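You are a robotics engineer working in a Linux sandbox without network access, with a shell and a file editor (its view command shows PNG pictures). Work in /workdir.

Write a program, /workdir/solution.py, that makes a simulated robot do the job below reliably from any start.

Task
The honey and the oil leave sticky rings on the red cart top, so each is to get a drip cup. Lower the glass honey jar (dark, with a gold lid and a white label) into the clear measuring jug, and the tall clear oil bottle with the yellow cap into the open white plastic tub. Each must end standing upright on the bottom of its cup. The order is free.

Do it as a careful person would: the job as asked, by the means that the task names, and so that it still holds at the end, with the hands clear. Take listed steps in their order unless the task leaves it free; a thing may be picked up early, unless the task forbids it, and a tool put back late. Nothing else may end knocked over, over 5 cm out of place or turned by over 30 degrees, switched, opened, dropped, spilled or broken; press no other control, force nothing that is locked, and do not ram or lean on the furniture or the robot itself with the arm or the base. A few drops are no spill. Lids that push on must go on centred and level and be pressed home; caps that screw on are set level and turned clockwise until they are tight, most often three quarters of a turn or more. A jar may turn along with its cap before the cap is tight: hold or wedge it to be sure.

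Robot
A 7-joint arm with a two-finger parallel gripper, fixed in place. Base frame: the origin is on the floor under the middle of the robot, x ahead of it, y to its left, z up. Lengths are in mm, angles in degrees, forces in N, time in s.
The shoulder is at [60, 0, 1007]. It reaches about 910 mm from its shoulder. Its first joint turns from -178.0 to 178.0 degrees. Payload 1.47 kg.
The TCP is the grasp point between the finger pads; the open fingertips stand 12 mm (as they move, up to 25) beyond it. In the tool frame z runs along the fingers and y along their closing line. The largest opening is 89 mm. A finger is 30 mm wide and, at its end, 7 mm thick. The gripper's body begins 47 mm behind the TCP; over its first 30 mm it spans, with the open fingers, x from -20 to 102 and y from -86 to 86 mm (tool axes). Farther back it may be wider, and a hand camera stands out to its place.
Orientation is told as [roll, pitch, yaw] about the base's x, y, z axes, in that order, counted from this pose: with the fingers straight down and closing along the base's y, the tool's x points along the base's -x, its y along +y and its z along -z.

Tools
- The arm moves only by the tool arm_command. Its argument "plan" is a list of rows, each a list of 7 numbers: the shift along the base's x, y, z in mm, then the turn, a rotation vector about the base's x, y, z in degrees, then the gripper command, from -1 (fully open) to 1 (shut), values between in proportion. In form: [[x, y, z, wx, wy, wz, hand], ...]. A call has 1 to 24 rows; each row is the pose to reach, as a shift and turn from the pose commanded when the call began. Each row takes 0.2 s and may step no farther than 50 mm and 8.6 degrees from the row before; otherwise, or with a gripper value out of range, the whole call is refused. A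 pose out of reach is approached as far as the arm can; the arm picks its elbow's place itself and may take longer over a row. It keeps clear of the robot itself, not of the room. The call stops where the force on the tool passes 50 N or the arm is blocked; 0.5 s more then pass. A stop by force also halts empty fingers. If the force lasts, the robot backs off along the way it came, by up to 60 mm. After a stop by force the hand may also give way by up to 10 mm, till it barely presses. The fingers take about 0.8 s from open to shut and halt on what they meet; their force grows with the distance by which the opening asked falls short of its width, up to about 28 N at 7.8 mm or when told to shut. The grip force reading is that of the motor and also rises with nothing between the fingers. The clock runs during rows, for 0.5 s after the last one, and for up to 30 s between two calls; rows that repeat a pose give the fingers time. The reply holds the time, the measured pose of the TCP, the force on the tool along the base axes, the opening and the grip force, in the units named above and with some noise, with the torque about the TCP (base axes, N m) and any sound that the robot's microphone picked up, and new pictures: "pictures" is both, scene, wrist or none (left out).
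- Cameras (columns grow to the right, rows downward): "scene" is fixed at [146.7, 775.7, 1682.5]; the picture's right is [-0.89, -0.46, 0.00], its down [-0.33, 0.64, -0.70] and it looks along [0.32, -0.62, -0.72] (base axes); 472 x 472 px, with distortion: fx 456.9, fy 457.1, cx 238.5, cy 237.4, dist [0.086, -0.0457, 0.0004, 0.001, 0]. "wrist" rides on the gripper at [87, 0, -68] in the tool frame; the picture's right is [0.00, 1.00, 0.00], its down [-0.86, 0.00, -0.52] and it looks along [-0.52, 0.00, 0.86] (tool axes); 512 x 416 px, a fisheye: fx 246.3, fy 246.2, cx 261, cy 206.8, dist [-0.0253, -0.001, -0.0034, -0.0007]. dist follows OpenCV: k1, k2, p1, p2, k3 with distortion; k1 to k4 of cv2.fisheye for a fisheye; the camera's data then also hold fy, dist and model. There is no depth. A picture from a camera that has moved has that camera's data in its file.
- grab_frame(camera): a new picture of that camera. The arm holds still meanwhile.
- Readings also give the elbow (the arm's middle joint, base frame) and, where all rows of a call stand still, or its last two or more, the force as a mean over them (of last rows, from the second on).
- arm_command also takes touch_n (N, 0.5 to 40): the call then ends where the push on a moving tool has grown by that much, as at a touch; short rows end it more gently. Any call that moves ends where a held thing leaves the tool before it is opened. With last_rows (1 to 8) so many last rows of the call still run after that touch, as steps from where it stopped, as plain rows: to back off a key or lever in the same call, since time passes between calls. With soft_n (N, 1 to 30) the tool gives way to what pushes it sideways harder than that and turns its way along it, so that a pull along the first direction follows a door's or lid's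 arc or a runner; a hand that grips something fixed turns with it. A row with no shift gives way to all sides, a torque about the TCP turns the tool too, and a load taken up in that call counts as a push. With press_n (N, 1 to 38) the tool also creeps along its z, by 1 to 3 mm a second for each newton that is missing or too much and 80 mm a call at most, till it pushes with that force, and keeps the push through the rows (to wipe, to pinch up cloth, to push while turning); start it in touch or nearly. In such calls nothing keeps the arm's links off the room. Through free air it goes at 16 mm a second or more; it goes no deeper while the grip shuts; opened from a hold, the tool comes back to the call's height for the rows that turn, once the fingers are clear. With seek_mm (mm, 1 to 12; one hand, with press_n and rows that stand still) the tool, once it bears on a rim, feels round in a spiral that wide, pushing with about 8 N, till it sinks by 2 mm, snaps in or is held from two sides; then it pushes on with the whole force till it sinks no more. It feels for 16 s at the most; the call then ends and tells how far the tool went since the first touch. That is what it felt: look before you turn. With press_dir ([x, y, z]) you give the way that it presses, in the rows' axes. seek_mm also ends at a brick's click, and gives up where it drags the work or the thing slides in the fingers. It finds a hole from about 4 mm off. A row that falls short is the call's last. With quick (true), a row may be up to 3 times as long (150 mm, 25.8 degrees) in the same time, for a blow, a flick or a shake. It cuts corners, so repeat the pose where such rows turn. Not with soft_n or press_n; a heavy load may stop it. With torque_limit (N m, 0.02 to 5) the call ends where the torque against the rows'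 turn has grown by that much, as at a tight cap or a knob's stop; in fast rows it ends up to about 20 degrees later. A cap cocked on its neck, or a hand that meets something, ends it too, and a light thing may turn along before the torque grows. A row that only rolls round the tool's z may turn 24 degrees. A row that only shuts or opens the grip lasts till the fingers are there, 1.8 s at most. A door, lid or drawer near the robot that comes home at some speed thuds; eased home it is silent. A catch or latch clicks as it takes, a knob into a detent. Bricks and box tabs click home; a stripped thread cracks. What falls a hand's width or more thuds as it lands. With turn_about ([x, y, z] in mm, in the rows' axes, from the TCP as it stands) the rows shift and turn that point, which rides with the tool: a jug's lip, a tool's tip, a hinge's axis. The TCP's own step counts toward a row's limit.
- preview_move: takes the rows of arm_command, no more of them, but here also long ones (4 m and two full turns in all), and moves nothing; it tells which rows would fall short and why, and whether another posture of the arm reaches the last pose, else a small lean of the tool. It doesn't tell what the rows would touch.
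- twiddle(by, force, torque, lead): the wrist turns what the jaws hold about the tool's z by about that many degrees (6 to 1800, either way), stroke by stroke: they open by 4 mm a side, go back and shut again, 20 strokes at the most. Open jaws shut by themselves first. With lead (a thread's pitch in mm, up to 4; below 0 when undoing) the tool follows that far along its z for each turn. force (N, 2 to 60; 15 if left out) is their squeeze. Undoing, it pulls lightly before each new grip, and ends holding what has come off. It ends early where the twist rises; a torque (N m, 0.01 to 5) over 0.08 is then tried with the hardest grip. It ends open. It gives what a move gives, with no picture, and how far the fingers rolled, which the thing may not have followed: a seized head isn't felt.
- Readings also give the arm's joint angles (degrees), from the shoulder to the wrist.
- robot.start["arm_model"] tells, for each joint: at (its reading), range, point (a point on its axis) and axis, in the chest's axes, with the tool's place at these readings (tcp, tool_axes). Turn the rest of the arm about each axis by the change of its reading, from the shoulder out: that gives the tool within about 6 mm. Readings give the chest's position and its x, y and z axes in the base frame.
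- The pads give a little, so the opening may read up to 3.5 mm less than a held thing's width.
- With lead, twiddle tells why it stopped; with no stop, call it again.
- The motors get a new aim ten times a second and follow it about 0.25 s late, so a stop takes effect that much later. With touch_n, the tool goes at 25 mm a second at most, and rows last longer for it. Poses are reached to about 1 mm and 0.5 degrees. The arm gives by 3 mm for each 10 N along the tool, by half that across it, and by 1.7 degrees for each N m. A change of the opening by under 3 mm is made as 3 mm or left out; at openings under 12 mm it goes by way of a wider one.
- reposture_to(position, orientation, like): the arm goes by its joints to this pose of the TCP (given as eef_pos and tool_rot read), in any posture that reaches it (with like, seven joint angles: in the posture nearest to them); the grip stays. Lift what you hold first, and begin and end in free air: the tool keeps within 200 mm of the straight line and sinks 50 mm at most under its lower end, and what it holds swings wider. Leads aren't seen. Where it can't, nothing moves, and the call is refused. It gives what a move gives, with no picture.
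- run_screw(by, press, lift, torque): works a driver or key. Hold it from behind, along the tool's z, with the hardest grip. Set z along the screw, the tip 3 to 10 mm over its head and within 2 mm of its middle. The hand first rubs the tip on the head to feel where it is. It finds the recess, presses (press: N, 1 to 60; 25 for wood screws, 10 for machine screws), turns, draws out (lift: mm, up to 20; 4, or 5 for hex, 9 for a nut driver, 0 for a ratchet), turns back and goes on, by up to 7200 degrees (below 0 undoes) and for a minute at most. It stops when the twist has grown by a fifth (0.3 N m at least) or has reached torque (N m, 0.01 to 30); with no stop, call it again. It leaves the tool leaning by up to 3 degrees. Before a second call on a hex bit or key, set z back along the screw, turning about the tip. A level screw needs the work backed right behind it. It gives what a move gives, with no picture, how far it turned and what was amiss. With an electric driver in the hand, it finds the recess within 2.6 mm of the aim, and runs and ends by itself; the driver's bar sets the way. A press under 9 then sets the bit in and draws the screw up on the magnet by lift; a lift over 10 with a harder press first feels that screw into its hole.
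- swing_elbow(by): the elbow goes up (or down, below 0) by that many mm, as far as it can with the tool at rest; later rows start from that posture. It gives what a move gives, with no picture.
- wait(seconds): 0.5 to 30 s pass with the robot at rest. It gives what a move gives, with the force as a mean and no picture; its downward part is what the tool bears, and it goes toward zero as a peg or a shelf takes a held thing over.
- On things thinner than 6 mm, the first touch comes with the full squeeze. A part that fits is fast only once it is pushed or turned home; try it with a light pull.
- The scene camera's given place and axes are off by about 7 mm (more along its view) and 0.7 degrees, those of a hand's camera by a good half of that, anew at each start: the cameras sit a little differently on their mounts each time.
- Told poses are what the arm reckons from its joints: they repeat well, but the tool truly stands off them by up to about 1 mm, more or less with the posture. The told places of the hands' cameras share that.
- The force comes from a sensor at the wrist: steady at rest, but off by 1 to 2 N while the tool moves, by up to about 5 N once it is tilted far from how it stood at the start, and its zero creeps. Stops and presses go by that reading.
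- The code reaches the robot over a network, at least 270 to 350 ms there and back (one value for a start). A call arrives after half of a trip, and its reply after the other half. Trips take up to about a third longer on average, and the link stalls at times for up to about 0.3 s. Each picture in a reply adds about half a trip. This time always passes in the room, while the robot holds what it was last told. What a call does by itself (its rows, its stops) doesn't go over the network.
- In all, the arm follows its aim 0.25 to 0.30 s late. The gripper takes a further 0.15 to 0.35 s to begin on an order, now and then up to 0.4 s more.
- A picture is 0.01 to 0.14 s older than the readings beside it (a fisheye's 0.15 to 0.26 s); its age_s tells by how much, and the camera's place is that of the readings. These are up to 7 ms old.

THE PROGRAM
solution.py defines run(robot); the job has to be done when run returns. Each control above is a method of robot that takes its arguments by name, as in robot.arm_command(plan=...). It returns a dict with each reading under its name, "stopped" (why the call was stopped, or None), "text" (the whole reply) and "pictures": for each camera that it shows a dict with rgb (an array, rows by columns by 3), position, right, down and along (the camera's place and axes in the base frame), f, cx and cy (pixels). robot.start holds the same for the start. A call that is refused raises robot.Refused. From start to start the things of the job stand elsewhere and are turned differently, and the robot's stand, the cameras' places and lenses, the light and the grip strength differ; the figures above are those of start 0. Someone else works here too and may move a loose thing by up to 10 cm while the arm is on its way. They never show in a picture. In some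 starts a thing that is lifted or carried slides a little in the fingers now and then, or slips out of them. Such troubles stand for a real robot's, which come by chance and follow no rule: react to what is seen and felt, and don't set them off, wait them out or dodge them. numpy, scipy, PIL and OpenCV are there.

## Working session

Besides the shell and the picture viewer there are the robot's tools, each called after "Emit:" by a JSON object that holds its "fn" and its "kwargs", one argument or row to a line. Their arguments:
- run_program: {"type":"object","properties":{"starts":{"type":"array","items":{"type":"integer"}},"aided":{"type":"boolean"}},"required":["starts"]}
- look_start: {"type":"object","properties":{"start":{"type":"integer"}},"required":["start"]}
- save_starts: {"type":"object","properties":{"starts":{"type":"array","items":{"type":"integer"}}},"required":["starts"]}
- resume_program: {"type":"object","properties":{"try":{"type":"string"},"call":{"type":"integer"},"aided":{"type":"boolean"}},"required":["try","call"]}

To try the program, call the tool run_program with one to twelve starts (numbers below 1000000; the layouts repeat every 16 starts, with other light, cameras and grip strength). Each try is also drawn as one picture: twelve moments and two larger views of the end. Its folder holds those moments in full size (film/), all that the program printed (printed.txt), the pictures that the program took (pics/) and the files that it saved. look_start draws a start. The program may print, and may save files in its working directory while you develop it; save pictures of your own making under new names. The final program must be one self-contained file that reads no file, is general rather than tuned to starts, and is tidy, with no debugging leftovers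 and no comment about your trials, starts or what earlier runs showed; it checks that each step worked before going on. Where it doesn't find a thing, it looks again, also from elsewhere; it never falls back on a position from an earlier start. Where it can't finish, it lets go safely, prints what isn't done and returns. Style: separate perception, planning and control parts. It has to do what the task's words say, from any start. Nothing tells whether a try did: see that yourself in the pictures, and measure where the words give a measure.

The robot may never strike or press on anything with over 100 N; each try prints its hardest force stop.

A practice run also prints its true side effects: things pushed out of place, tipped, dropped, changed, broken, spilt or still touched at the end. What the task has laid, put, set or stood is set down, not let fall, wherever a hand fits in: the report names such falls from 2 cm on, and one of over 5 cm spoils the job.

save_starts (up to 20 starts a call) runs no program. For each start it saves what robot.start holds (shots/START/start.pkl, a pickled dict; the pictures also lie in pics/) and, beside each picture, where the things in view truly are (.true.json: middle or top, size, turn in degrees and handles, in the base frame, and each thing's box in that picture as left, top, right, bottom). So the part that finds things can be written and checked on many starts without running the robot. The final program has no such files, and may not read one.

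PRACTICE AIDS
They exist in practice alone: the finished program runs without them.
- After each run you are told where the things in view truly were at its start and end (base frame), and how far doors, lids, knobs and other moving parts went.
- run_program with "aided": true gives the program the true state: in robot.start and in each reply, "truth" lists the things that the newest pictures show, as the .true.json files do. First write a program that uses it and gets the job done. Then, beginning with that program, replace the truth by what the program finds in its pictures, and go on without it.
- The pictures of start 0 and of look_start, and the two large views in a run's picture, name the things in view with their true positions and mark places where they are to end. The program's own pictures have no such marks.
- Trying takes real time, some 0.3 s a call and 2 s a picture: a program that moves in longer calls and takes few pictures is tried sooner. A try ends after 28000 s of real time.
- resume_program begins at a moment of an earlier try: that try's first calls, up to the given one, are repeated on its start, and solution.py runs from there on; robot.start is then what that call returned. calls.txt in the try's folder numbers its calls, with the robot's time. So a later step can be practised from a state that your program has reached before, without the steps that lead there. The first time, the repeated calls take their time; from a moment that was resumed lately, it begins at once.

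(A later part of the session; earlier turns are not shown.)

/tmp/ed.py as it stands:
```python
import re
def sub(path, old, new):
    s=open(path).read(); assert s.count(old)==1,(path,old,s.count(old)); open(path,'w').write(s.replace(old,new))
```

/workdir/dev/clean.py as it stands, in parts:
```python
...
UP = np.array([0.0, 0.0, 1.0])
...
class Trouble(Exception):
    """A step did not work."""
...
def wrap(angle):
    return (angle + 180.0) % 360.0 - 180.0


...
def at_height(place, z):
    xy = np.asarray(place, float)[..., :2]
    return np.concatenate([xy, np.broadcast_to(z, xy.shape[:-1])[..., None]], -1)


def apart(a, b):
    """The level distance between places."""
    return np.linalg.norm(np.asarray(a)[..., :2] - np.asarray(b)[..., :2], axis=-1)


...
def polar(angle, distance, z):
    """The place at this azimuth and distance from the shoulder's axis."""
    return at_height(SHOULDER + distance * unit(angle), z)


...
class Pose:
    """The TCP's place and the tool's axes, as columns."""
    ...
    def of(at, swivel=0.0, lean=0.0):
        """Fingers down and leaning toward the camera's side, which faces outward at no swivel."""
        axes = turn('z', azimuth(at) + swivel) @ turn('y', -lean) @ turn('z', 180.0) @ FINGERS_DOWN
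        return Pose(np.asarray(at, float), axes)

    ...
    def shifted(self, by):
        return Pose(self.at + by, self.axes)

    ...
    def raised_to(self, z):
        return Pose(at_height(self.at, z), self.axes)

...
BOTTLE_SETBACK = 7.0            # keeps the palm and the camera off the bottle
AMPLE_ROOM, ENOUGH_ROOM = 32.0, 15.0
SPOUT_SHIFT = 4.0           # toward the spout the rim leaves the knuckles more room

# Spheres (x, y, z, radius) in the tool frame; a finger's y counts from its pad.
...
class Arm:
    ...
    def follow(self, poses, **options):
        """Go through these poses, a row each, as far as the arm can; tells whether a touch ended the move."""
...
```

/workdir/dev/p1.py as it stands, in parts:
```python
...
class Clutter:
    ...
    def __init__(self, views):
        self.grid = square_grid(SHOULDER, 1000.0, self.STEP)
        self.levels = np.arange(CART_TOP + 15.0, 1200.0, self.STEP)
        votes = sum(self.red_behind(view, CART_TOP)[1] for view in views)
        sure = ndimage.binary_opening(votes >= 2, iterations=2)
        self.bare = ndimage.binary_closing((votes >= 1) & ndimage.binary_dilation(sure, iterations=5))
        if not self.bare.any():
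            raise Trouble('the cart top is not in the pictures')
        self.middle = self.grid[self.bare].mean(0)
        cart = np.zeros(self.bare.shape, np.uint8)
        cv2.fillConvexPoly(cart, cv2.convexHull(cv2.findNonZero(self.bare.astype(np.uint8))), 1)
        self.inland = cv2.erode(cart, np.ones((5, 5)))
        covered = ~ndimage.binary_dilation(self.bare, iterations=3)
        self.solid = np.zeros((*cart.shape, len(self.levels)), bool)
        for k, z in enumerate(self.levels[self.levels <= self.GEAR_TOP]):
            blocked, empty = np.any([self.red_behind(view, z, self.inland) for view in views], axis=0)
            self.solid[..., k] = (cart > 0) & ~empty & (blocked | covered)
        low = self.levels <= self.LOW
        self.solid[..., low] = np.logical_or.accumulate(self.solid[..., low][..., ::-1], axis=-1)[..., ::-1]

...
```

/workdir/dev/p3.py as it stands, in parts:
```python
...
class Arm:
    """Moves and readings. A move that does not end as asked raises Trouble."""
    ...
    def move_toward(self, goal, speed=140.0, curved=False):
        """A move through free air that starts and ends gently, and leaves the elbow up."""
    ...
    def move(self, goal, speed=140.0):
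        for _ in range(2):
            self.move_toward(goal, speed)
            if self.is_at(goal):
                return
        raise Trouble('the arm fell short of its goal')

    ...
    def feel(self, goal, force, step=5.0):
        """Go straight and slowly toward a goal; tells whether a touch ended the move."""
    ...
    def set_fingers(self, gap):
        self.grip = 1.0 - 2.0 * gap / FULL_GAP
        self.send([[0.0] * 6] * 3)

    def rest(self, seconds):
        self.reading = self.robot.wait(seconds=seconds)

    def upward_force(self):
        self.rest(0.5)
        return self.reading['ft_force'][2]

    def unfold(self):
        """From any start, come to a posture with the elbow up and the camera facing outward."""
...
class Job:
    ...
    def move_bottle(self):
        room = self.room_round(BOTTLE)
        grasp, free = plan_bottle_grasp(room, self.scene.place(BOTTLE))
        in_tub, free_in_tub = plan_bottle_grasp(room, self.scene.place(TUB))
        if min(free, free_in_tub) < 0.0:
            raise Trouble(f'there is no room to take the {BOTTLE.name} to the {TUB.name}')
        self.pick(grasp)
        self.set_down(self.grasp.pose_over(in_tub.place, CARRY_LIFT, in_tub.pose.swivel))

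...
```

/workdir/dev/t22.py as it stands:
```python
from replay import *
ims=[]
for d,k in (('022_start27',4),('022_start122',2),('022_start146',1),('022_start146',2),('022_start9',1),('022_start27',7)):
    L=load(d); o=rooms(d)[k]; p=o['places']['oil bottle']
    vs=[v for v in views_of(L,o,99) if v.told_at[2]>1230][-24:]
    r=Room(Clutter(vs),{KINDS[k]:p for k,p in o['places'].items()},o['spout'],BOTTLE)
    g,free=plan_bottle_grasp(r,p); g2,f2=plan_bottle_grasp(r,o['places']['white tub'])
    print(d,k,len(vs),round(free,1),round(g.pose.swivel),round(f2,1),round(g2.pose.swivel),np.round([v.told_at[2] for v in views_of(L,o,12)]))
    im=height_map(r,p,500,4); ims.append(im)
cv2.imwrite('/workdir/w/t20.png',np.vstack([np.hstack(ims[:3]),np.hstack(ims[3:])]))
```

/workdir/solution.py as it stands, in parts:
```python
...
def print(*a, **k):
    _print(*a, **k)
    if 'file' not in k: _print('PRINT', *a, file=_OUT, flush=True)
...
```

View /workdir/w/t20.png

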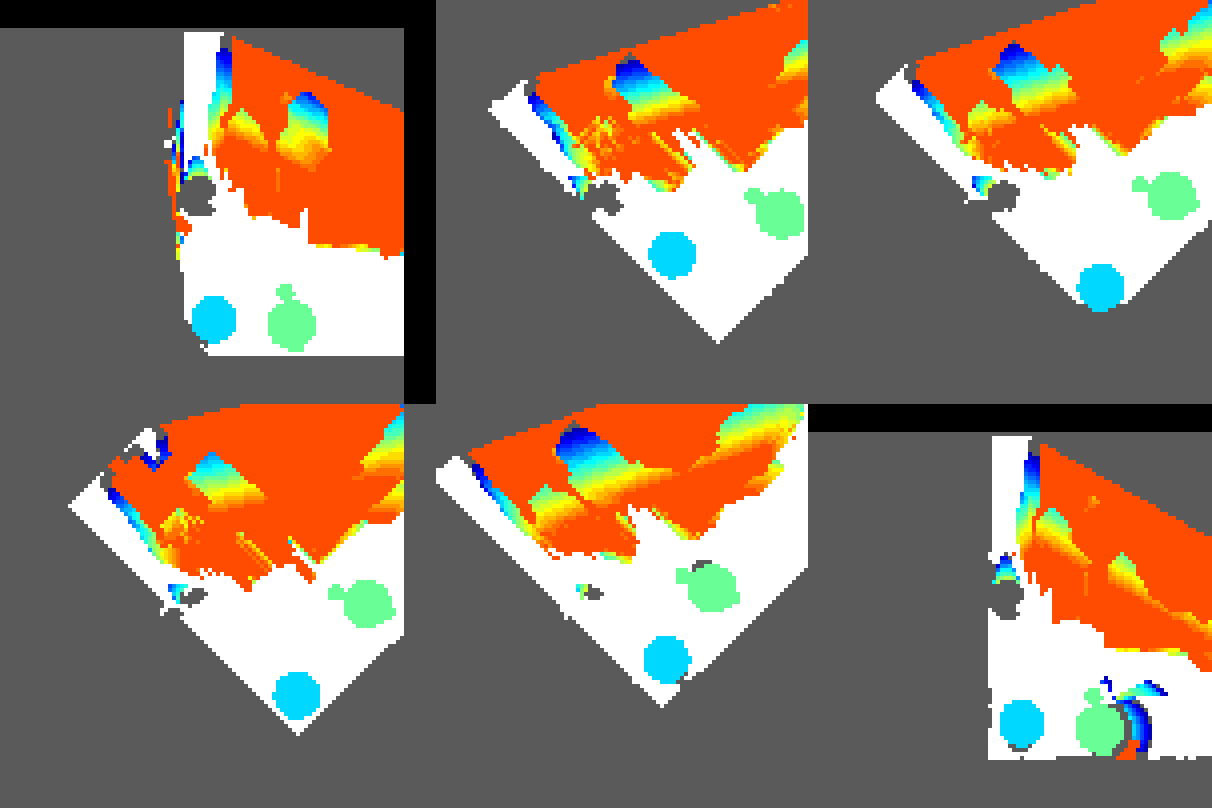

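```bash
cd /workdir; python - <<'E'
import sys; sys.path.insert(0,'/tmp')
from ed import sub
sub('dev/p1.py', """        if not self.bare.any():
            raise Trouble('the cart top is not in the pictures')
        self.middle = self.grid[self.bare].mean(0)
        cart = np.zeros(self.bare.shape, np.uint8)
        cv2.fillConvexPoly(cart, cv2.convexHull(cv2.findNonZero(self.bare.astype(np.uint8))), 1)
""", """        if not sure.any():
            raise Trouble('the cart top is not in the pictures')
        self.middle = self.grid[sure].mean(0)
        cart = np.zeros(sure.shape, np.uint8)
        cv2.fillConvexPoly(cart, cv2.convexHull(cv2.findNonZero(sure.astype(np.uint8))), 1)
""")
sub('dev/p3.py', """        if min(free, free_in_tub) < 0.0:
            raise""", """        if min(free, free_in_tub) < -UNSEEN_ROOM:
            raise""")
sub('dev/p2.py', """AMPLE_ROOM, ENOUGH_ROOM = 32.0, 15.0
""", """AMPLE_ROOM, ENOUGH_ROOM = 32.0, 15.0
UNSEEN_ROOM = 30.0          # the air over low things can't be seen to be empty; a high hand may feel its way this far into it
""")
E
dev/build.sh; cd dev; python t22.py | cut -c1-60
cat > x_slip3.py <<'E'

VARIANT={}
def run(robot):
    arm=Arm(robot); T={}
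    def note(r):
        for t in r.get('truth',[]) or []:
            if t['name']=='honey jar': T['b']=np.array(t['centre'],float)
        return T.get('b')
    arm.unfold()
    for az in (0.,-50.):
        arm.move(Pose.of(polar(az,340.,1280.),0.,46.),curved=True) if False else arm.move_toward(Pose.of(polar(az,340.,1280.),0.,46.),curved=True)
        r=robot.grab_frame(camera='wrist'); T.pop('b',None)
        if note(r) is not None: break
    out=[]; log=open('slips.txt','w'); b0=T['b']
    for k in range(NLIFT):
        b=T['b']
        if abs(b[2]-908)>2: out.append('TIPPED'); break
        name,z,gap=VARIANTS[k%len(VARIANTS)]
        pose=Pose.of(at_height(b,z),SWIVEL,0.)
        try:
            if k==0: arm.move(pose.raised_to(1130.)); arm.set_fingers(76.)
            arm.move(pose,80.); arm.set_fingers(gap)
            arm.move_toward(pose.shifted(10*UP),20.)
            hit=arm.feel(pose.shifted(TOP*UP),3.)
            gf=arm.reading['grasp_force']; zz=arm.pose.at[2]-z
            if hit: arm.rest(1.)
            j=note(arm.reading)
            if j[2]-908<5 or (hit and arm.upward_force()>-2):
                d=(j-b)@pose.axes; s=f"{name} z{zz:.0f} gf{gf:.0f} gap{arm.gap:.0f} d={d[0]:.0f},{d[1]:.0f},{-d[2]:.0f}"
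                out.append(s); print(s,file=log,flush=True)
                arm.set_fingers(76.); arm.move(arm.pose.raised_to(max(arm.pose.at[2],1000.))); note(arm.reading)
                if abs(T['b'][2]-908)<=2: arm.move(Pose.of(at_height(T['b'],1000.),SWIVEL,0.))
            else:
                s=(arm.pose.at[2]-z)-(j[2]-908)
                back=Pose.of(at_height(b0,z),SWIVEL,0.)
                arm.move_toward(back.shifted((s+5)*UP),140.); arm.feel(back.shifted(-4*UP),3.,2.)
                print(name,'held',round(s),file=log,flush=True)
                arm.set_fingers(76.); note(arm.reading)
        except Trouble as e:
            out.append(f'k{k} trouble {e}'); break
    print(k,'; '.join(out)); arm.set_fingers(89.); arm.move_toward(arm.pose.raised_to(1250.))
NLIFT=24; SWIVEL=0.; TOP=125.
VARIANTS=[('A',968.5,0.),('B',968.5,56.)]
E
cat clean.py x_slip3.py > ../solution.py; cd ..; python - <<'E'
import glob,re
for f in sorted(glob.glob('runs/01[2-9]*/printed.txt')+glob.glob('runs/022*/printed.txt')):
    t=open(f).read(); n=len(re.findall('afresh with the honey jar: the honey jar (does not hang|is not in)',t)); m=len(re.findall('afresh with the oil bottle: the oil bottle (does not hang|is not in)',t))
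    if n or m: print(f.split('/')[1],n,m,end=' | ')
E
```

```text
1216 ../solution.py
022_start27 4 24 17.0 0 23.1 76 [1100. 1035. 1195. 1286. 129
022_start122 2 24 -0.5 0 32.0 46 [1380. 1388. 1381. 1388. 13
022_start146 1 24 20.6 0 32.0 76 [1099. 1035. 1195. 1294. 13
022_start146 2 24 0.6 0 32.0 76 [1292. 1283. 1296. 1199. 135
022_start9 1 23 32.0 15 32.0 76 [1099. 1034. 1194. 1291. 130
022_start27 7 24 19.8 0 12.1 61 [1353. 1354. 1354. 1284. 128
022_start122 1 1 | 022_start146 0 1 | 022_start27 1 0 | 
```

```bash
cd /workdir; for d in runs/01[45]_start*; do echo "$(basename $d) L$(( ${d##*start} % 16 )) $(grep -m1 plan_lid $d/trace.txt | sed 's/.*->//' | cut -c1-60) $(grep -c plan_fetch $d/trace.txt) $(grep 'Starting' $d/printed.txt | cut -c26-90 | tr '\n' ';' | cut -c1-150)"; done
```

```text
014_start114 L2  (Grasp([ 537.5 -127.7] sw=-30 lean=0) 30.0)  0 
014_start126 L14  (None -inf)  1 
014_start128 L0  (Grasp([597.7  50.8] sw=-120 lean=0) -7.7)  1 
014_start129 L1  (Grasp([515.9  10.3] sw=-105 lean=0) 26.3)  0 
014_start132 L4  (None -inf)  1 
014_start133 L5  (Grasp([551.3   3. ] sw=-120 lean=0) 5.5)  1 honey jar: the arm stopped in row 6: the held thing left the tool;
014_start137 L9  (Grasp([ 577.7 -148. ] sw=-45 lean=0) 30.0)  0 
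014_start27 L11  (None -inf)  1 
015_start131 L3  (None -inf)  1 
015_start134 L6  (Grasp([574.1  87.2] sw=-120 lean=0) 1.9)  1 
015_start135 L7  (Grasp([549.  -50.6] sw=0 lean=0) 30.0)  0 
015_start136 L8  (Grasp([ 599.7 -153.7] sw=-60 lean=0) 30.0)  0 honey jar: the arm stopped in row 4: the held thing left the tool;oil bottle: the arm fell short of its goal.;
015_start138 L10  (None -inf)  2 honey jar: the hand does not bear the weight of the honey jar.;honey jar: the arm stopped in row 16: the held thing left the too;
015_start140 L12  (Grasp([589. -63.] sw=-105 lean=0) 25.3)  0 
015_start141 L13  (Grasp([540.3 -61.1] sw=-45 lean=0) 30.0)  0 
015_start143 L15  (Grasp([570.3  25.1] sw=-120 lean=0) -5.8)  1 
015_start146 L2  (Grasp([ 539.8 -128.8] sw=-30 lean=0) 30.0)  0 oil bottle: the arm stopped in row 9: the held thing left the too;oil bottle: the oil bottle was not found.;oil bottle: the oil bottle was not found.;
015_start153 L9  (Grasp([ 580.3 -149.3] sw=-45 lean=0) 30.0)  0 
```

```bash
cd /workdir; python - <<'E'
import sys; sys.path.insert(0,'/tmp')
from ed import sub
sub('dev/x_slip3.py', "SWIVEL=0.;", "SWIVEL=-45.;")
sub('dev/x_slip3.py', "        name,z,gap=", "        if k==5 and not out: break\n        name,z,gap=")
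sub('dev/x_slip3.py', "        arm.move(Pose.of(polar(az,340.,1280.),0.,46.),curved=True) if False else arm", "        arm")
E
cat dev/clean.py dev/x_slip3.py > solution.py
```

```text
(no output)
```

Emit:
{"fn": "run_program", "kwargs": {
  "starts": [146,136,162,168,169,173],
  "aided": true
}}

```text
start 146: the program ran to its end; ended at 139 s after 60 calls; force stops 0; side effects: honey/cap on the floor; honey broken; spilled 217 ml or g; honey/cap was pushed out of place; honey/cap was dropped, not set down; something was spilt; picture: runs/023_start146/film.png
truly, at the start (base frame, mm): honey jar middle [539.0, -127.0, 908.0], turned -61.0 degrees; measuring jug middle [428.0, 104.0, 932.0], turned 71.0 degrees; sunflower oil bottle middle [409.0, 492.0, 993.0], turned 164.0 degrees; water tub middle [194.0, 264.0, 910.0], turned -20.0 degrees; yellow oil cap middle [409.0, 492.0, 1122.0], turned 164.0 degrees
truly, at the end (base frame, mm): honey jar middle [16722.0, -5403.0, -59996.0], turned -44.0 degrees; measuring jug middle [428.0, 104.0, 932.0], turned 71.0 degrees; sunflower oil bottle middle [409.0, 492.0, 993.0], turned 164.0 degrees; water tub middle [194.0, 264.0, 910.0], turned -20.0 degrees; ladle middle [694.0, 102.0, 1046.0], turned -95.0 degrees; thermostat dial middle [666.0, 52.0, 933.0], turned to 0.0 degrees (shut 0.0, open 240.0); griddle power switch middle [752.0, -25.0, 934.0], turned to -14.0 degrees (shut -14.0, open 14.0)
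truly, parts that move: thermostat dial turns from 0 (shut) to 240 (open) degrees: 0 at the start, 0 to 0 on the way, 0 at the end; griddle power switch turns from -14 (shut) to 14 (open) degrees: -14 at the start, -14 to -14 on the way, -14 at the end
7 B z25 gf0 gap56 d=-1,-2,-0; A z49 gf0 gap0 d=12690,-11344,-60904; TIPPED

start 136: the program ran to its end; ended at 110 s after 44 calls; force stops 0; side effects: none; picture: runs/023_start136/film.png
truly, at the start (base frame, mm): honey jar middle [601.0, -153.0, 908.0], turned -143.0 degrees; measuring jug middle [473.0, 109.0, 932.0], turned 41.0 degrees; sunflower oil bottle middle [384.0, 455.0, 993.0], turned 45.0 degrees; water tub middle [262.0, 313.0, 910.0], turned -95.0 degrees; yellow oil cap middle [384.0, 455.0, 1122.0], turned 45.0 degrees
truly, at the end (base frame, mm): honey jar middle [601.0, -154.0, 908.0], turned -139.0 degrees; measuring jug middle [473.0, 109.0, 932.0], turned 41.0 degrees; sunflower oil bottle middle [384.0, 455.0, 993.0], turned 45.0 degrees; water tub middle [262.0, 313.0, 910.0], turned -95.0 degrees; lid middle [601.0, -154.0, 952.0], turned -139.0 degrees; ladle middle [695.0, 101.0, 1046.0], turned -95.0 degrees; griddle power switch middle [752.0, -25.0, 934.0], turned to -14.0 degrees (shut -14.0, open 14.0); thermostat dial middle [666.0, 51.0, 933.0], turned to 0.0 degrees (shut 0.0, open 240.0)
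truly, parts that move: thermostat dial turns from 0 (shut) to 240 (open) degrees: 0 at the start, 0 to 0 on the way, 0 at the end; griddle power switch turns from -14 (shut) to 14 (open) degrees: -14 at the start, -14 to -14 on the way, -14 at the end
5

start 162: the program ran to its end; ended at 83 s after 34 calls; force stops 0; side effects: none; picture: runs/023_start162/film.png
truly, at the start (base frame, mm): honey jar middle [539.0, -127.0, 908.0], turned -61.0 degrees; measuring jug middle [428.0, 104.0, 932.0], turned 70.0 degrees; sunflower oil bottle middle [409.0, 492.0, 993.0], turned 164.0 degrees; water tub middle [194.0, 264.0, 910.0], turned -20.0 degrees; lid middle [539.0, -127.0, 952.0], turned -61.0 degrees; ladle middle [695.0, 101.0, 1046.0], turned -95.0 degrees
truly, at the end (base frame, mm): honey jar middle [539.0, -127.0, 908.0], turned -59.0 degrees; measuring jug middle [428.0, 104.0, 932.0], turned 70.0 degrees; sunflower oil bottle middle [409.0, 492.0, 993.0], turned 164.0 degrees; water tub middle [194.0, 264.0, 910.0], turned -20.0 degrees; lid middle [539.0, -127.0, 952.0], turned -59.0 degrees; ladle middle [695.0, 101.0, 1046.0], turned -95.0 degrees; thermostat dial middle [666.0, 51.0, 933.0], turned to 0.0 degrees (shut 0.0, open 240.0); griddle power switch middle [752.0, -25.0, 934.0], turned to -14.0 degrees (shut -14.0, open 14.0)
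truly, parts that move: thermostat dial turns from 0 (shut) to 240 (open) degrees: 0 at the start, 0 to 0 on the way, 0 at the end; griddle power switch turns from -14 (shut) to 14 (open) degrees: -14 at the start, -14 to -14 on the way, -14 at the end
3 k3 trouble the arm stopped in row 4: the held thing left the tool; the commanded pose is now the measured one

start 168: the program ran to its end; ended at 74 s after 31 calls; force stops 0; side effects: honey/cap on the floor; honey broken; spilled 217 ml or g; honey/cap was pushed out of place; something was spilt; picture: runs/023_start168/film.png
truly, at the start (base frame, mm): honey jar middle [601.0, -153.0, 908.0], turned -143.0 degrees; measuring jug middle [473.0, 109.0, 932.0], turned 41.0 degrees; sunflower oil bottle middle [384.0, 455.0, 993.0], turned 45.0 degrees; water tub middle [262.0, 313.0, 910.0], turned -95.0 degrees; lid middle [601.0, -153.0, 952.0], turned -143.0 degrees; ladle middle [695.0, 101.0, 1046.0], turned -95.0 degrees; thermostat dial middle [666.0, 51.0, 933.0], turned to 0.0 degrees (shut 0.0, open 240.0)
truly, at the end (base frame, mm): honey jar middle [16692.0, -5451.0, -59953.0], turned -126.0 degrees; measuring jug middle [473.0, 109.0, 932.0], turned 41.0 degrees; sunflower oil bottle middle [384.0, 455.0, 993.0], turned 45.0 degrees; water tub middle [262.0, 313.0, 910.0], turned -95.0 degrees; ladle middle [695.0, 101.0, 1046.0], turned -95.0 degrees; griddle power switch middle [752.0, -25.0, 934.0], turned to -14.0 degrees (shut -14.0, open 14.0); thermostat dial middle [666.0, 51.0, 933.0], turned to 0.0 degrees (shut 0.0, open 240.0)
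truly, parts that move: thermostat dial turns from 0 (shut) to 240 (open) degrees: 0 at the start, 0 to 0 on the way, 0 at the end; griddle power switch turns from -14 (shut) to 14 (open) degrees: -14 at the start, -14 to -14 on the way, -14 at the end
3 A z62 gf0 gap0 d=12507,-11424,-60861; TIPPED

start 169: the program ran to its end; ended at 113 s after 44 calls; force stops 0; side effects: none; picture: runs/023_start169/film.png
truly, at the start (base frame, mm): honey jar middle [578.0, -148.0, 908.0], turned 56.0 degrees; measuring jug middle [398.0, 149.0, 932.0], turned 67.0 degrees; sunflower oil bottle middle [354.0, 401.0, 993.0], turned -120.0 degrees; water tub middle [216.0, 250.0, 910.0], turned 110.0 degrees; yellow oil cap middle [354.0, 401.0, 1122.0], turned -120.0 degrees
truly, at the end (base frame, mm): honey jar middle [578.0, -149.0, 908.0], turned 56.0 degrees; measuring jug middle [398.0, 149.0, 932.0], turned 67.0 degrees; sunflower oil bottle middle [354.0, 401.0, 993.0], turned -120.0 degrees; water tub middle [216.0, 250.0, 910.0], turned 110.0 degrees; lid middle [578.0, -149.0, 952.0], turned 56.0 degrees; ladle middle [694.0, 102.0, 1046.0], turned -95.0 degrees; griddle power switch middle [752.0, -25.0, 934.0], turned to -14.0 degrees (shut -14.0, open 14.0); thermostat dial middle [666.0, 52.0, 933.0], turned to 0.0 degrees (shut 0.0, open 240.0)
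truly, parts that move: thermostat dial turns from 0 (shut) to 240 (open) degrees: 0 at the start, 0 to 0 on the way, 0 at the end; griddle power switch turns from -14 (shut) to 14 (open) degrees: -14 at the start, -14 to -14 on the way, -14 at the end
5

start 173: the program ran to its end; ended at 112 s after 45 calls; force stops 0; side effects: none; picture: runs/023_start173/film.png
truly, at the start (base frame, mm): honey jar middle [542.0, -59.0, 908.0], turned 38.0 degrees; measuring jug middle [433.0, 101.0, 932.0], turned -116.0 degrees; sunflower oil bottle middle [441.0, 515.0, 993.0], turned -152.0 degrees; water tub middle [319.0, 309.0, 910.0], turned 117.0 degrees; yellow oil cap middle [441.0, 515.0, 1122.0], turned -152.0 degrees; paper tray middle [566.0, 429.0, 981.0], turned -41.0 degrees; paper tray middle [566.0, 429.0, 979.0], turned -41.0 degrees; paper tray middle [566.0, 429.0, 977.0], turned -41.0 degrees; paper tray middle [566.0, 429.0, 975.0], turned -41.0 degrees; paper tray middle [566.0, 429.0, 973.0], turned -41.0 degrees; paper tray middle [566.0, 429.0, 971.0], turned -41.0 degrees; paper tray pack middle [566.0, 429.0, 940.0], turned -41.0 degrees; ladle middle [695.0, 101.0, 1046.0], turned -95.0 degrees; paper tray pack middle [566.0, 429.0, 887.0], turned -41.0 degrees; brown vanilla cap middle [678.0, 485.0, 1009.0], turned 68.0 degrees; lid middle [542.0, -59.0, 952.0], turned 38.0 degrees
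truly, at the end (base frame, mm): honey jar middle [543.0, -59.0, 908.0], turned 40.0 degrees; measuring jug middle [433.0, 101.0, 932.0], turned -116.0 degrees; sunflower oil bottle middle [441.0, 515.0, 993.0], turned -152.0 degrees; water tub middle [319.0, 309.0, 910.0], turned 117.0 degrees; lid middle [543.0, -59.0, 952.0], turned 40.0 degrees; ladle middle [695.0, 101.0, 1046.0], turned -95.0 degrees; thermostat dial middle [666.0, 51.0, 933.0], turned to 0.0 degrees (shut 0.0, open 240.0); griddle power switch middle [752.0, -25.0, 934.0], turned to -14.0 degrees (shut -14.0, open 14.0)
truly, parts that move: thermostat dial turns from 0 (shut) to 240 (open) degrees: 0 at the start, 0 to 0 on the way, 0 at the end; griddle power switch turns from -14 (shut) to 14 (open) degrees: -14 at the start, -14 to -14 on the way, -14 at the end
5
```

```bash
cd /workdir
for f in runs/02[01]*/printed.txt; do echo $f; cut -c1-700 $f; done; for s in 014_start133 015_start136 015_start138; do echo $s; grep -B4 -A4 "held thing left" runs/$s/trace.txt | grep -E "TRUTH jar|arm_command|wait" | cut -c1-150 | head -8; done
```

```text
runs/020_start11/printed.txt
k0 z14 gf27 its goal gap78 F4 [-2  2  0] [-2  2  0]>[-2  2  0]; k3 z43 gf26 touch gap77 F-9 [ 0  0 39] [ 0  0 39]>[0 1 0]; k5 z17 gf26 its goal gap75 F7 [5 1 1] [5 1 1]>[9 1 0]; k6 z140 gf26 touch gap75 F-8 [  0   1 135] [  0   1 135]>[157  -1 -94]; TIPPED
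runs/020_start122/printed.txt
k1 z58 gf20 touch gap76 F-9 [ 2  1 31] [ 2 -1 30]>[ 6 -2  0]; k6 z24 gf21 touch gap75 F-10 [ 3  1 18] [ 3 -2 19]>[ 6 -1  0]; k8 z26 gf21 its goal gap76 F7 [4 4 1] [ 6 -1  1]>[11  0  0]; k9 z134 gf22 its goal gap76 F-10 [  1   1 109] [  1   0 109]>[7 9 0]
runs/020_start126/printed.txt
k0 z34 gf3 touch gap76 F2 [-1 -3  0] [-3 -1  0]>[-4  0  0]; k1 z159 gf25 touch gap75 F-10 [  0   0 153] [  0   0 152]>[177 -34 -94]; TIPPED
runs/020_start136/printed.txt
k4 z33 gf3 touch gap75 F4 [ 1 -3  0] [-3 -3  0]>[-2 -4  0]; k6 z55 gf27 touch gap75 F-9 [ 1  1 52] [ 2  1 51]>[4 2 0]; k8 z15 gf28 its goal gap75 F3 [ 1 -1  0] [ 0 -1  0]>[ 0 -1  0]; k12 z30 gf4 touch gap75 F3 [1 3 0] [3 1 0]>[3 1 0]; k13 z13 gf27 its goal gap75 F3 [1 2 0] [2 0 0]>[4 0 0]
runs/020_start138/printed.txt
k1 z107 gf26 touch gap75 F-9 [  1   1 101] [  1   0 101]>[15 -2  0]; k2 z44 gf28 touch gap75 F-9 [ 1  0 36] [ 1 -1 37]>[ 4 -1  0]; k3 z20 gf27 its goal gap75 F5 [4 6 1] [7 0 1]>[13  2  0]; k5 z18 gf26 touch gap75 F0 [2 2 0] [3 0 0]>[3 0 0]; k7 z111 gf28 touch gap75 F-8 [  0   1 105] [  1   0 106]>[164 -54 -94]; TIPPED
runs/020_start146/printed.txt
k2 z117 gf23 touch gap75 F-8 [  0   1 112] [  0   1 113]>[11  8  0]; k3 z43 gf3 touch gap76 F5 [2 6 0] [6 2 0]>[6 2 0]; k5 z159 gf25 touch gap75 F-8 [  2   1 152] [  2   1 153]>[18 12  0]; k10 z42 gf4 touch gap75 F4 [2 3 1] [ 3 -1  1]>[ 9 -1  0]; k12 z141 gf24 touch gap75 F-8 [  1   2 137] [  1   0 136]>[17 -4  0]
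runs/021_start11/printed.txt
21 z39:s39:gf27 DOWN z39 gap77 F-5 [-4 -1  0]; z39:s38:gf2 DOWN z38 gap76 F4 [ 3 -4  1]; z48:s48:gf2 DOWN z49 gap77 F5 [-1  0  0]; held s14 gap77; z37:s37:gf2 DOWN z37 gap75 F4 [0 1 0]; DOWN z21 gap75 F3 [3 0 0]; DOWN z22 gap75 F3 [ 2 -1  0]; DOWN z20 gap75 F3 [0 0 0]; held s23 gap75
runs/021_start122/printed.txt
21 DOWN z24 gap76 F3 [ 2 -1  0]; z134:s12:gf22 held s12 gap75; DOWN z22 gap76 F3 [6 3 0]; z43:s42:gf3 DOWN z44 gap76 F4 [3 3 1]; z30:s29:gf3 DOWN z30 gap76 F3 [5 4 1]; z88:s7:gf22 held s11 gap76; DOWN z22 gap76 F3 [3 4 0]; DOWN z20 gap76 F2 [3 2 0]; z61:s61:gf2 DOWN z66 gap63 F9 [13 13  1]; z44:s43:gf3 DOWN z44 gap76 F2 [3 5 1]
runs/021_start126/printed.txt
21 z86:s84:gf0 DOWN z87 gap32 F2 [ 1 -5 -1]; z30:s30:gf3 DOWN z31 gap75 F2 [0 0 0]; held s20 gap75; DOWN z19 gap75 F1 [2 4 0]; z87:s87:gf0 DOWN z92 gap32 F5 [8 9 0]; DOWN z19 gap75 F0 [0 2 0]; z63:s63:gf0 DOWN z64 gap69 F2 [7 9 0]; DOWN z19 gap75 F1 [2 3 0]; z57:s24:gf27 held s24 gap75; held s9 gap75
runs/021_start136/printed.txt
21 z51:s50:gf1 DOWN z51 gap75 F4 [ 2 -4  1]; DOWN z21 gap78 F2 [ 0 -1  0]; z36:s36:gf4 DOWN z37 gap78 F4 [2 1 0]; z29:s29:gf4 DOWN z29 gap78 F3 [1 2 0]; held s19 gap75
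runs/021_start138/printed.txt
20 DOWN z21 gap76 F3 [ 1 -1  0]; DOWN z22 gap75 F4 [0 2 0]; DOWN z19 gap75 F0 [3 3 0]; DOWN z18 gap75 F1 [0 0 0]; DOWN z24 gap75 F4 [1 1 0]; DOWN z24 gap75 F4 [2 4 1]; z0:s0:gf27 DOWN z0 gap75 F-5 [-1  3  0]; k20 trouble the arm fell short of its goal
runs/021_start146/printed.txt
21 z32:s31:gf4 DOWN z32 gap75 F4 [0 1 1]; DOWN z18 gap75 F4 [0 1 0]; z51:s51:gf1 DOWN z52 gap73 F5 [ 7 12  1]; DOWN z18 gap76 F1 [-3 -1  0]; z61:s60:gf0 DOWN z61 gap72 F4 [8 8 0]; DOWN z17 gap75 F1 [0 3 0]; DOWN z17 gap75 F1 [0 2 0]; z32:s32:gf3 DOWN z32 gap75 F4 [3 4 0]; z36:s35:gf4 DOWN z36 gap75 F4 [1 3 1]; DOWN z19 gap75 F1 [0 3 0]; k21 trouble the arm fell short of its goal
014_start133
      TRUTH jar [500.0, -40.0, 925.0, -161.0] [70.0, 70.0, 96.0]
   #80 arm_command n=4 t=149.2 p=[500.3, -39.8, 985.7] F=[0.1, 0.4, -4.8] gap=58.8 q=[-12, -6, 7, 120, 1, 66, -75] ez=1304 
   #81 wait n=0 t=150.5 p=[500.2, -39.7, 986.1] F=[0.2, 0.4, -4.8] gap=58.8 q=[-12, -6, 7, 120, 1, 66, -75] ez=1304 
      TRUTH jar [498.0, -40.0, 908.0, -158.0] [70.0, 70.0, 96.0]
   #82 arm_command n=16 t=152.5 p=[500.1, -40.3, 1025.7] F=[0.1, 0.4, -0.3] gap=0.0 q=[-12, -7, 7, 115, 1, 72, -76] ez=1304 stopped in row 6: the held
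   #83 arm_command n=3 t=154.8 p=[500.2, -40.3, 1025.7] F=[0.0, 0.5, -0.2] gap=64.4 q=[-12, -7, 7, 115, 1, 72, -76] ez=1304 
   #84 arm_command n=10 t=157.7 p=[500.4, -40.7, 1128.4] F=[0.0, 0.6, -0.2] gap=64.0 q=[-12, -6, 6, 97, 1, 89, -75] ez=1304 
015_start136
   #41 wait n=0 t=68.8 p=[599.9, -154.3, 969.1] F=[0.1, -0.1, -0.1] gap=76.0 q=[17, 22, -40, 94, 15, 70, 50] ez=1264 
      TRUTH jar [599.0, -153.0, 908.0, -143.0] [70.0, 70.0, 96.0]
   #42 arm_command n=3 t=71.4 p=[599.7, -153.9, 969.4] F=[2.2, 0.6, 2.1] gap=59.2 q=[17, 22, -40, 94, 15, 70, 50] ez=1264 
   #43 arm_command n=4 t=73.6 p=[599.4, -154.9, 985.4] F=[-0.3, 0.2, -0.5] gap=17.6 q=[17, 21, -40, 92, 14, 72, 51] ez=1266 stopped in row 4: the held
   #44 arm_command n=3 t=75.8 p=[599.6, -154.9, 985.6] F=[-0.1, 0.3, -0.2] gap=63.6 q=[17, 21, -40, 92, 14, 72, 51] ez=1266 
   #45 arm_command n=13 t=79.2 p=[599.5, -154.8, 1127.8] F=[-0.2, 0.2, -0.1] gap=63.6 q=[10, 24, -39, 63, 15, 97, 52] ez=1257 
015_start138
      TRUTH jar [579.0, -62.0, 925.0, 153.0] [70.0, 70.0, 96.0]
   #125 arm_command n=4 t=223.6 p=[579.7, -62.1, 985.9] F=[-0.1, 0.1, -5.1] gap=58.5 q=[-6, 10, 0, 102, 0, 69, 45] ez=1287 
   #126 wait n=0 t=224.9 p=[579.8, -62.2, 986.0] F=[-0.2, 0.0, -5.0] gap=58.5 q=[-6, 10, 0, 102, 0, 69, 45] ez=1287 
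      TRUTH jar [581.0, -62.0, 908.0, 159.0] [70.0, 70.0, 96.0]
   #127 arm_command n=16 t=229.1 p=[579.9, -62.9, 1128.0] F=[0.1, -0.2, -0.2] gap=25.0 q=[-7, 11, 0, 77, 0, 92, 44] ez=1285 stopped in row 16: the hel
   #128 arm_command n=3 t=231.4 p=[580.1, -62.9, 1128.2] F=[-0.2, 0.1, 0.4] gap=64.4 q=[-7, 11, 0, 77, 0, 92, 44] ez=1285 
   #129 arm_command n=3 t=233.5 p=[580.1, -62.9, 1128.2] F=[-0.1, 0.2, 0.4] gap=88.9 q=[-7, 11, 0, 77, 0, 92, 44] ez=1285 
```

```bash
cd /workdir; cat > dev/x_slip4.py <<'E'

def run(robot):
    arm=Arm(robot); T={}
    def note(r):
        for t in r.get('truth',[]) or []:
            if t['name']=='honey jar': T['b']=np.array(t['centre'],float); T['yaw']=t['yaw']
        return T.get('b')
    arm.unfold()
    for az in (0.,-50.):
        arm.move_toward(Pose.of(polar(az,340.,1280.),0.,46.),curved=True)
        r=robot.grab_frame(camera='wrist'); T.pop('b',None)
        if note(r) is not None: break
    out=[]; log=open('slips.txt','w'); b0=T['b']; n=0
    for k in range(NLIFT):
        b=T['b']; yaw=T['yaw']
        if abs(b[2]-908)>2: out.append('TIPPED'); break
        if k==7 and n==0: break
        name,z,gap,top=VARIANTS[n%len(VARIANTS)]
        pose=Pose.of(at_height(b,z),SWIVEL,0.); back=Pose.of(at_height(b0,z),SWIVEL,0.)
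        try:
            if k==0: arm.move(pose.raised_to(1130.)); arm.set_fingers(76.)
            arm.move(pose,80.); arm.set_fingers(gap); t0=arm.reading['t']; b=note(arm.reading)
            try:
                arm.follow([pose.shifted(h*UP) for h in np.linspace(0,top,int(top/6)+1)[1:]]+[pose.shifted((top-d)*UP) for d in (0,2,4,2)*3])
            except Trouble: pass
            gf=arm.reading['grasp_force']; g=arm.gap; zz=arm.pose.at[2]-z; t1=arm.reading['t']
            j=note(arm.reading)
            if arm.reading['ft_force'][2]>-2.5 or arm.reading['stopped']:
                arm.rest(1.5); j=note(arm.reading); n+=1
                d=(j-b)@pose.axes; s=f"{name} t{t1-t0:.1f} z{zz:.0f} gf{gf:.0f} gap{g:.0f} d={d[0]:.0f},{d[1]:.0f},{-d[2]:.0f} yaw{wrap(T['yaw']-yaw):.0f}"
                out.append(f'{name}:{d[0]:.0f},{d[1]:.0f}'); print(s,file=log,flush=True)
                arm.set_fingers(76.); arm.move(arm.pose.raised_to(max(arm.pose.at[2],995.))); note(arm.reading)
                if abs(T['b'][2]-908)<=2 and apart(T['b'],b)>3: arm.move(Pose.of(at_height(T['b'],995.),SWIVEL,0.))
            else:
                s=(arm.pose.at[2]-z)-(j[2]-908)
                print(name,'held',round(s),file=log,flush=True)
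                try: arm.move_toward(back.shifted(s*UP),40.)
                except Trouble: pass
                arm.set_fingers(76.); note(arm.reading)
        except Trouble as e:
            out.append(f'k{k} trouble {e}'); break
    print(k,' '.join(out)); arm.set_fingers(89.); arm.move_toward(arm.pose.raised_to(1250.))
    arm.move_toward(Pose.of(polar(-70,300,1350),0.,60.),curved=True); robot.grab_frame(camera='wrist')
NLIFT=45; SWIVEL=45.
VARIANTS=[('A',968.5,0.,32.),('B',968.5,56.,32.),('C',962.,0.,38.)]
E
cat dev/clean.py dev/x_slip4.py > solution.py
```

```text
(no output)
```

Emit:
{"fn": "run_program", "kwargs": {
  "starts": [146,162,168],
  "aided": true
}}

```text
start 146: the program ran to its end; ended at 142 s after 61 calls; force stops 0; side effects: none; picture: runs/024_start146/film.png
truly, at the start (base frame, mm): honey jar middle [539.0, -127.0, 908.0], turned -61.0 degrees; measuring jug middle [428.0, 104.0, 932.0], turned 71.0 degrees; sunflower oil bottle middle [409.0, 492.0, 993.0], turned 164.0 degrees; water tub middle [194.0, 264.0, 910.0], turned -20.0 degrees; yellow oil cap middle [409.0, 492.0, 1122.0], turned 164.0 degrees
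truly, at the end (base frame, mm): honey jar middle [516.0, -86.0, 908.0], turned -61.0 degrees; measuring jug middle [428.0, 104.0, 932.0], turned 71.0 degrees; sunflower oil bottle middle [409.0, 492.0, 993.0], turned 164.0 degrees; water tub middle [194.0, 264.0, 910.0], turned -20.0 degrees
truly, parts that move: thermostat dial turns from 0 (shut) to 240 (open) degrees: 0 at the start, 0 to 0 on the way, 0 at the end; griddle power switch turns from -14 (shut) to 14 (open) degrees: -14 at the start, -14 to -14 on the way, -14 at the end
9 A:-1,-1 B:-2,-3 TIPPED

start 162: the program ran to its end; ended at 560 s after 243 calls; force stops 0; side effects: none; picture: runs/024_start162/film.png
truly, at the start (base frame, mm): honey jar middle [539.0, -127.0, 908.0], turned -61.0 degrees; measuring jug middle [428.0, 104.0, 932.0], turned 70.0 degrees; sunflower oil bottle middle [409.0, 492.0, 993.0], turned 164.0 degrees; water tub middle [194.0, 264.0, 910.0], turned -20.0 degrees; lid middle [539.0, -127.0, 952.0], turned -61.0 degrees; ladle middle [695.0, 101.0, 1046.0], turned -95.0 degrees
truly, at the end (base frame, mm): honey jar middle [538.0, -127.0, 908.0], turned -72.0 degrees; measuring jug middle [428.0, 104.0, 932.0], turned 70.0 degrees; sunflower oil bottle middle [409.0, 492.0, 993.0], turned 164.0 degrees; water tub middle [194.0, 264.0, 910.0], turned -20.0 degrees
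truly, parts that move: thermostat dial turns from 0 (shut) to 240 (open) degrees: 0 at the start, 0 to 0 on the way, 0 at the end
44 A:-1,-1 B:-0,-4 C:-0,10

start 168: the program ran to its end; ended at 564 s after 242 calls; force stops 0; side effects: none; picture: runs/024_start168/film.png
truly, at the start (base frame, mm): honey jar middle [601.0, -153.0, 908.0], turned -143.0 degrees; measuring jug middle [473.0, 109.0, 932.0], turned 41.0 degrees; sunflower oil bottle middle [384.0, 455.0, 993.0], turned 45.0 degrees; water tub middle [262.0, 313.0, 910.0], turned -95.0 degrees; lid middle [601.0, -153.0, 952.0], turned -143.0 degrees; ladle middle [695.0, 101.0, 1046.0], turned -95.0 degrees; thermostat dial middle [666.0, 51.0, 933.0], turned to 0.0 degrees (shut 0.0, open 240.0)
truly, at the end (base frame, mm): honey jar middle [602.0, -152.0, 908.0], turned -147.0 degrees; measuring jug middle [473.0, 109.0, 932.0], turned 41.0 degrees; sunflower oil bottle middle [384.0, 455.0, 993.0], turned 45.0 degrees; water tub middle [262.0, 313.0, 910.0], turned -95.0 degrees
truly, parts that move: thermostat dial turns from 0 (shut) to 240 (open) degrees: 0 at the start, 0 to 0 on the way, 0 at the end; griddle power switch turns from -14 (shut) to 14 (open) degrees: -14 at the start, -14 to -14 on the way, -14 at the end
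44 A:1,-2 B:-1,-7
```

```bash
cd /workdir; for f in runs/024*/slips.txt; do echo $f; grep -v held $f | sort -s -k1,1; grep held $f | cut -d' ' -f3 | tr '\n' ' '; echo; done
```

```text
runs/024_start146/slips.txt
A t2.0 z33 gf19 gap0 d=-1,-1,-0 yaw0
B t2.3 z29 gf0 gap56 d=-2,-3,-0 yaw1
0 1 0 0 0 0 7 
runs/024_start162/slips.txt
A t2.2 z32 gf2 gap13 d=-1,-1,-0 yaw0
B t1.8 z33 gf0 gap56 d=-0,-4,-0 yaw1
C t2.1 z38 gf0 gap48 d=-0,10,-0 yaw-3
-1 1 1 0 0 0 1 0 1 1 0 0 0 1 0 0 0 1 1 0 0 0 1 0 1 1 1 1 0 0 0 0 1 0 0 0 0 0 0 2 0 0 
runs/024_start168/slips.txt
A t1.8 z32 gf2 gap9 d=1,-2,-0 yaw-1
B t2.2 z29 gf0 gap56 d=-1,-7,-0 yaw0
0 0 0 0 0 1 0 0 0 0 0 -1 0 0 1 0 0 0 0 0 0 0 -1 0 0 1 0 0 1 1 1 0 0 0 0 0 1 1 0 0 1 0 1 
```

```bash
cd /workdir; cat > dev/x_slip5.py <<'E'

def run(robot):
    arm=Arm(robot); T={}
    def note(r):
        for t in r.get('truth',[]) or []:
            if t['name']=='honey jar': T['b']=np.array(t['centre'],float); T['yaw']=t['yaw']
        return T.get('b')
    arm.unfold()
    for az in (0.,-50.):
        arm.move_toward(Pose.of(polar(az,340.,1280.),0.,46.),curved=True)
        r=robot.grab_frame(camera='wrist'); T.pop('b',None)
        if note(r) is not None: break
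    out=[]; log=open('slips.txt','w'); b0=T['b']; n=0
    for k in range(NLIFT):
        b=T['b']; yaw=T['yaw']
        if abs(b[2]-908)>2: out.append('TIPPED'); break
        if k==7 and n==0: break
        name,z,gap,top=VARIANTS[n%len(VARIANTS)]
        pose=Pose.of(at_height(b,z),SWIVEL,0.); back=Pose.of(at_height(b0,z),SWIVEL,0.)
        try:
            if k==0: arm.move(pose.raised_to(1130.)); arm.set_fingers(76.)
            arm.move(pose,80.); arm.set_fingers(gap); b=note(arm.reading); g0,gf0=arm.gap,arm.reading['grasp_force']
            hit=False
            try:
                arm.follow([pose.shifted(h*UP) for h in (3,6,9)])
                hit=arm.feel(pose.shifted(top*UP),3.)
            except Trouble: hit=True
            gf=arm.reading['grasp_force']; g=arm.gap; zz=arm.pose.at[2]-z
            d1=(note(arm.reading)-b)@pose.axes
            if hit: arm.rest(2.)
            j=note(arm.reading)
            if arm.reading['ft_force'][2]>-2.5:
                n+=1
                d=(j-b)@pose.axes; s=f"{name} z{zz:.0f} gf{gf:.0f} gap{g:.0f}>{arm.gap:.0f} d={d1[0]:.0f},{d1[1]:.0f},{-d1[2]:.0f} > {d[0]:.0f},{d[1]:.0f},{-d[2]:.0f} yaw{wrap(T['yaw']-yaw):.0f}"
                if abs(j[2]-908)>2:
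                    for _ in range(5): arm.rest(2.); d=(note(arm.reading)-b)@pose.axes; s+=f" > {d[0]:.0f},{d[1]:.0f},{-d[2]:.0f}"
                out.append(name); print(s,file=log,flush=True)
                arm.set_fingers(76.); arm.move(arm.pose.raised_to(max(arm.pose.at[2],995.))); note(arm.reading)
                if abs(T['b'][2]-908)<=2 and apart(T['b'],b)>3: arm.move(Pose.of(at_height(T['b'],995.),SWIVEL,0.))
            else:
                s=(arm.pose.at[2]-z)-(j[2]-908)
                print(name,'held',round(s),g0,gf0,file=log,flush=True)
                try: arm.move_toward(back.shifted(s*UP),100.)
                except Trouble: print(name,'lost going down',np.round((note(arm.reading)-b0)@pose.axes),file=log,flush=True)
                arm.set_fingers(76.); note(arm.reading)
        except Trouble as e:
            out.append(f'k{k} trouble {e}'); break
    print(k,' '.join(out)); arm.set_fingers(89.); arm.move_toward(arm.pose.raised_to(1250.))
    arm.move_toward(Pose.of(polar(-70,300,1350),0.,60.),curved=True); robot.grab_frame(camera='wrist')
NLIFT=30; SWIVEL=45.
VARIANTS=[('B',968.5,57.5,125.)]
E
cat dev/clean.py dev/x_slip5.py > solution.py
```

```text
(no output)
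```

Emit:
{"fn": "run_program", "kwargs": {
  "starts": [146,162,168],
  "aided": true
}}

```text
start 146: the program ran to its end; ended at 140 s after 55 calls; force stops 0; side effects: none; picture: runs/025_start146/film.png
truly, at the start (base frame, mm): honey jar middle [539.0, -127.0, 908.0], turned -61.0 degrees; measuring jug middle [428.0, 104.0, 932.0], turned 71.0 degrees; sunflower oil bottle middle [409.0, 492.0, 993.0], turned 164.0 degrees; water tub middle [194.0, 264.0, 910.0], turned -20.0 degrees; yellow oil cap middle [409.0, 492.0, 1122.0], turned 164.0 degrees
truly, at the end (base frame, mm): honey jar middle [539.0, -128.0, 908.0], turned -66.0 degrees; measuring jug middle [428.0, 104.0, 932.0], turned 71.0 degrees; sunflower oil bottle middle [409.0, 492.0, 993.0], turned 164.0 degrees; water tub middle [194.0, 264.0, 910.0], turned -20.0 degrees
truly, parts that move: thermostat dial turns from 0 (shut) to 240 (open) degrees: 0 at the start, 0 to 0 on the way, 0 at the end; griddle power switch turns from -14 (shut) to 14 (open) degrees: -14 at the start, -14 to -14 on the way, -14 at the end
7

start 162: the program ran to its end; ended at 485 s after 205 calls; force stops 0; side effects: none; picture: runs/025_start162/film.png
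truly, at the start (base frame, mm): honey jar middle [539.0, -127.0, 908.0], turned -61.0 degrees; measuring jug middle [428.0, 104.0, 932.0], turned 70.0 degrees; sunflower oil bottle middle [409.0, 492.0, 993.0], turned 164.0 degrees; water tub middle [194.0, 264.0, 910.0], turned -20.0 degrees; lid middle [539.0, -127.0, 952.0], turned -61.0 degrees; ladle middle [695.0, 101.0, 1046.0], turned -95.0 degrees
truly, at the end (base frame, mm): honey jar middle [552.0, -141.0, 908.0], turned -72.0 degrees; measuring jug middle [428.0, 104.0, 932.0], turned 70.0 degrees; sunflower oil bottle middle [409.0, 492.0, 993.0], turned 164.0 degrees; water tub middle [194.0, 264.0, 910.0], turned -20.0 degrees
truly, parts that move: thermostat dial turns from 0 (shut) to 240 (open) degrees: 0 at the start, 0 to 0 on the way, 0 at the end
29 B B B B B B B B

start 168: the program ran to its end; ended at 282 s after 116 calls; force stops 0; side effects: honey tipped; picture: runs/025_start168/film.png
truly, at the start (base frame, mm): honey jar middle [601.0, -153.0, 908.0], turned -143.0 degrees; measuring jug middle [473.0, 109.0, 932.0], turned 41.0 degrees; sunflower oil bottle middle [384.0, 455.0, 993.0], turned 45.0 degrees; water tub middle [262.0, 313.0, 910.0], turned -95.0 degrees; lid middle [601.0, -153.0, 952.0], turned -143.0 degrees; ladle middle [695.0, 101.0, 1046.0], turned -95.0 degrees; thermostat dial middle [666.0, 51.0, 933.0], turned to 0.0 degrees (shut 0.0, open 240.0)
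truly, at the end (base frame, mm): honey jar middle [565.0, -72.0, 895.0], turned -156.0 degrees; measuring jug middle [473.0, 109.0, 932.0], turned 41.0 degrees; sunflower oil bottle middle [384.0, 455.0, 993.0], turned 45.0 degrees; water tub middle [262.0, 313.0, 910.0], turned -95.0 degrees
truly, parts that move: thermostat dial turns from 0 (shut) to 240 (open) degrees: 0 at the start, 0 to 0 on the way, 0 at the end; griddle power switch turns from -14 (shut) to 14 (open) degrees: -14 at the start, -14 to -14 on the way, -14 at the end
16 B B B TIPPED
```

```bash
cd /workdir; for f in runs/025*/slips.txt; do echo $f; grep -v held $f | sort -s -k1,1; grep -m1 held $f; grep held $f | cut -d' ' -f3 | tr '\n' ' '; echo; done
```

```text
runs/025_start146/slips.txt
B held 1 59.5 19.3
1 0 0 1 0 0 0 
runs/025_start162/slips.txt
B z39 gf0 gap60>58 d=-1,-4,-0 > -1,-4,-0 yaw0
B z29 gf0 gap60>56 d=-0,8,-0 > -0,8,-0 yaw-2
B z40 gf0 gap59>57 d=1,1,-0 > 1,1,-0 yaw-4
B z34 gf0 gap49>58 d=-2,-5,-0 > -2,-5,-0 yaw1
B z31 gf0 gap49>58 d=2,-5,-0 > 2,-5,-0 yaw2
B z82 gf16 gap58>57 d=-1,1,74 > -1,1,-0 yaw3
B z32 gf0 gap52>58 d=1,10,-0 > 1,10,-0 yaw2
B z6 gf0 gap61>58 d=-0,2,1 > 0,0,-1 yaw-2
B held 0 59.6 17.7
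0 0 0 0 6 0 3 6 6 0 7 0 3 6 1 7 0 7 2 6 5 7 
runs/025_start168/slips.txt
B z10 gf0 gap57>57 d=1,0,-0 > 1,0,-0 yaw-1
B z16 gf0 gap59>57 d=1,0,-0 > 1,0,-0 yaw-1
B z103 gf0 gap59>57 d=8,-88,-13 > 8,-88,-13 yaw-7 > 8,-88,-13 > 8,-88,-13 > 8,-88,-13 > 8,-88,-13 > 8,-88,-13
B held 0 59.3 16.9
0 0 0 0 0 -1 1 0 0 -1 0 1 0 
```

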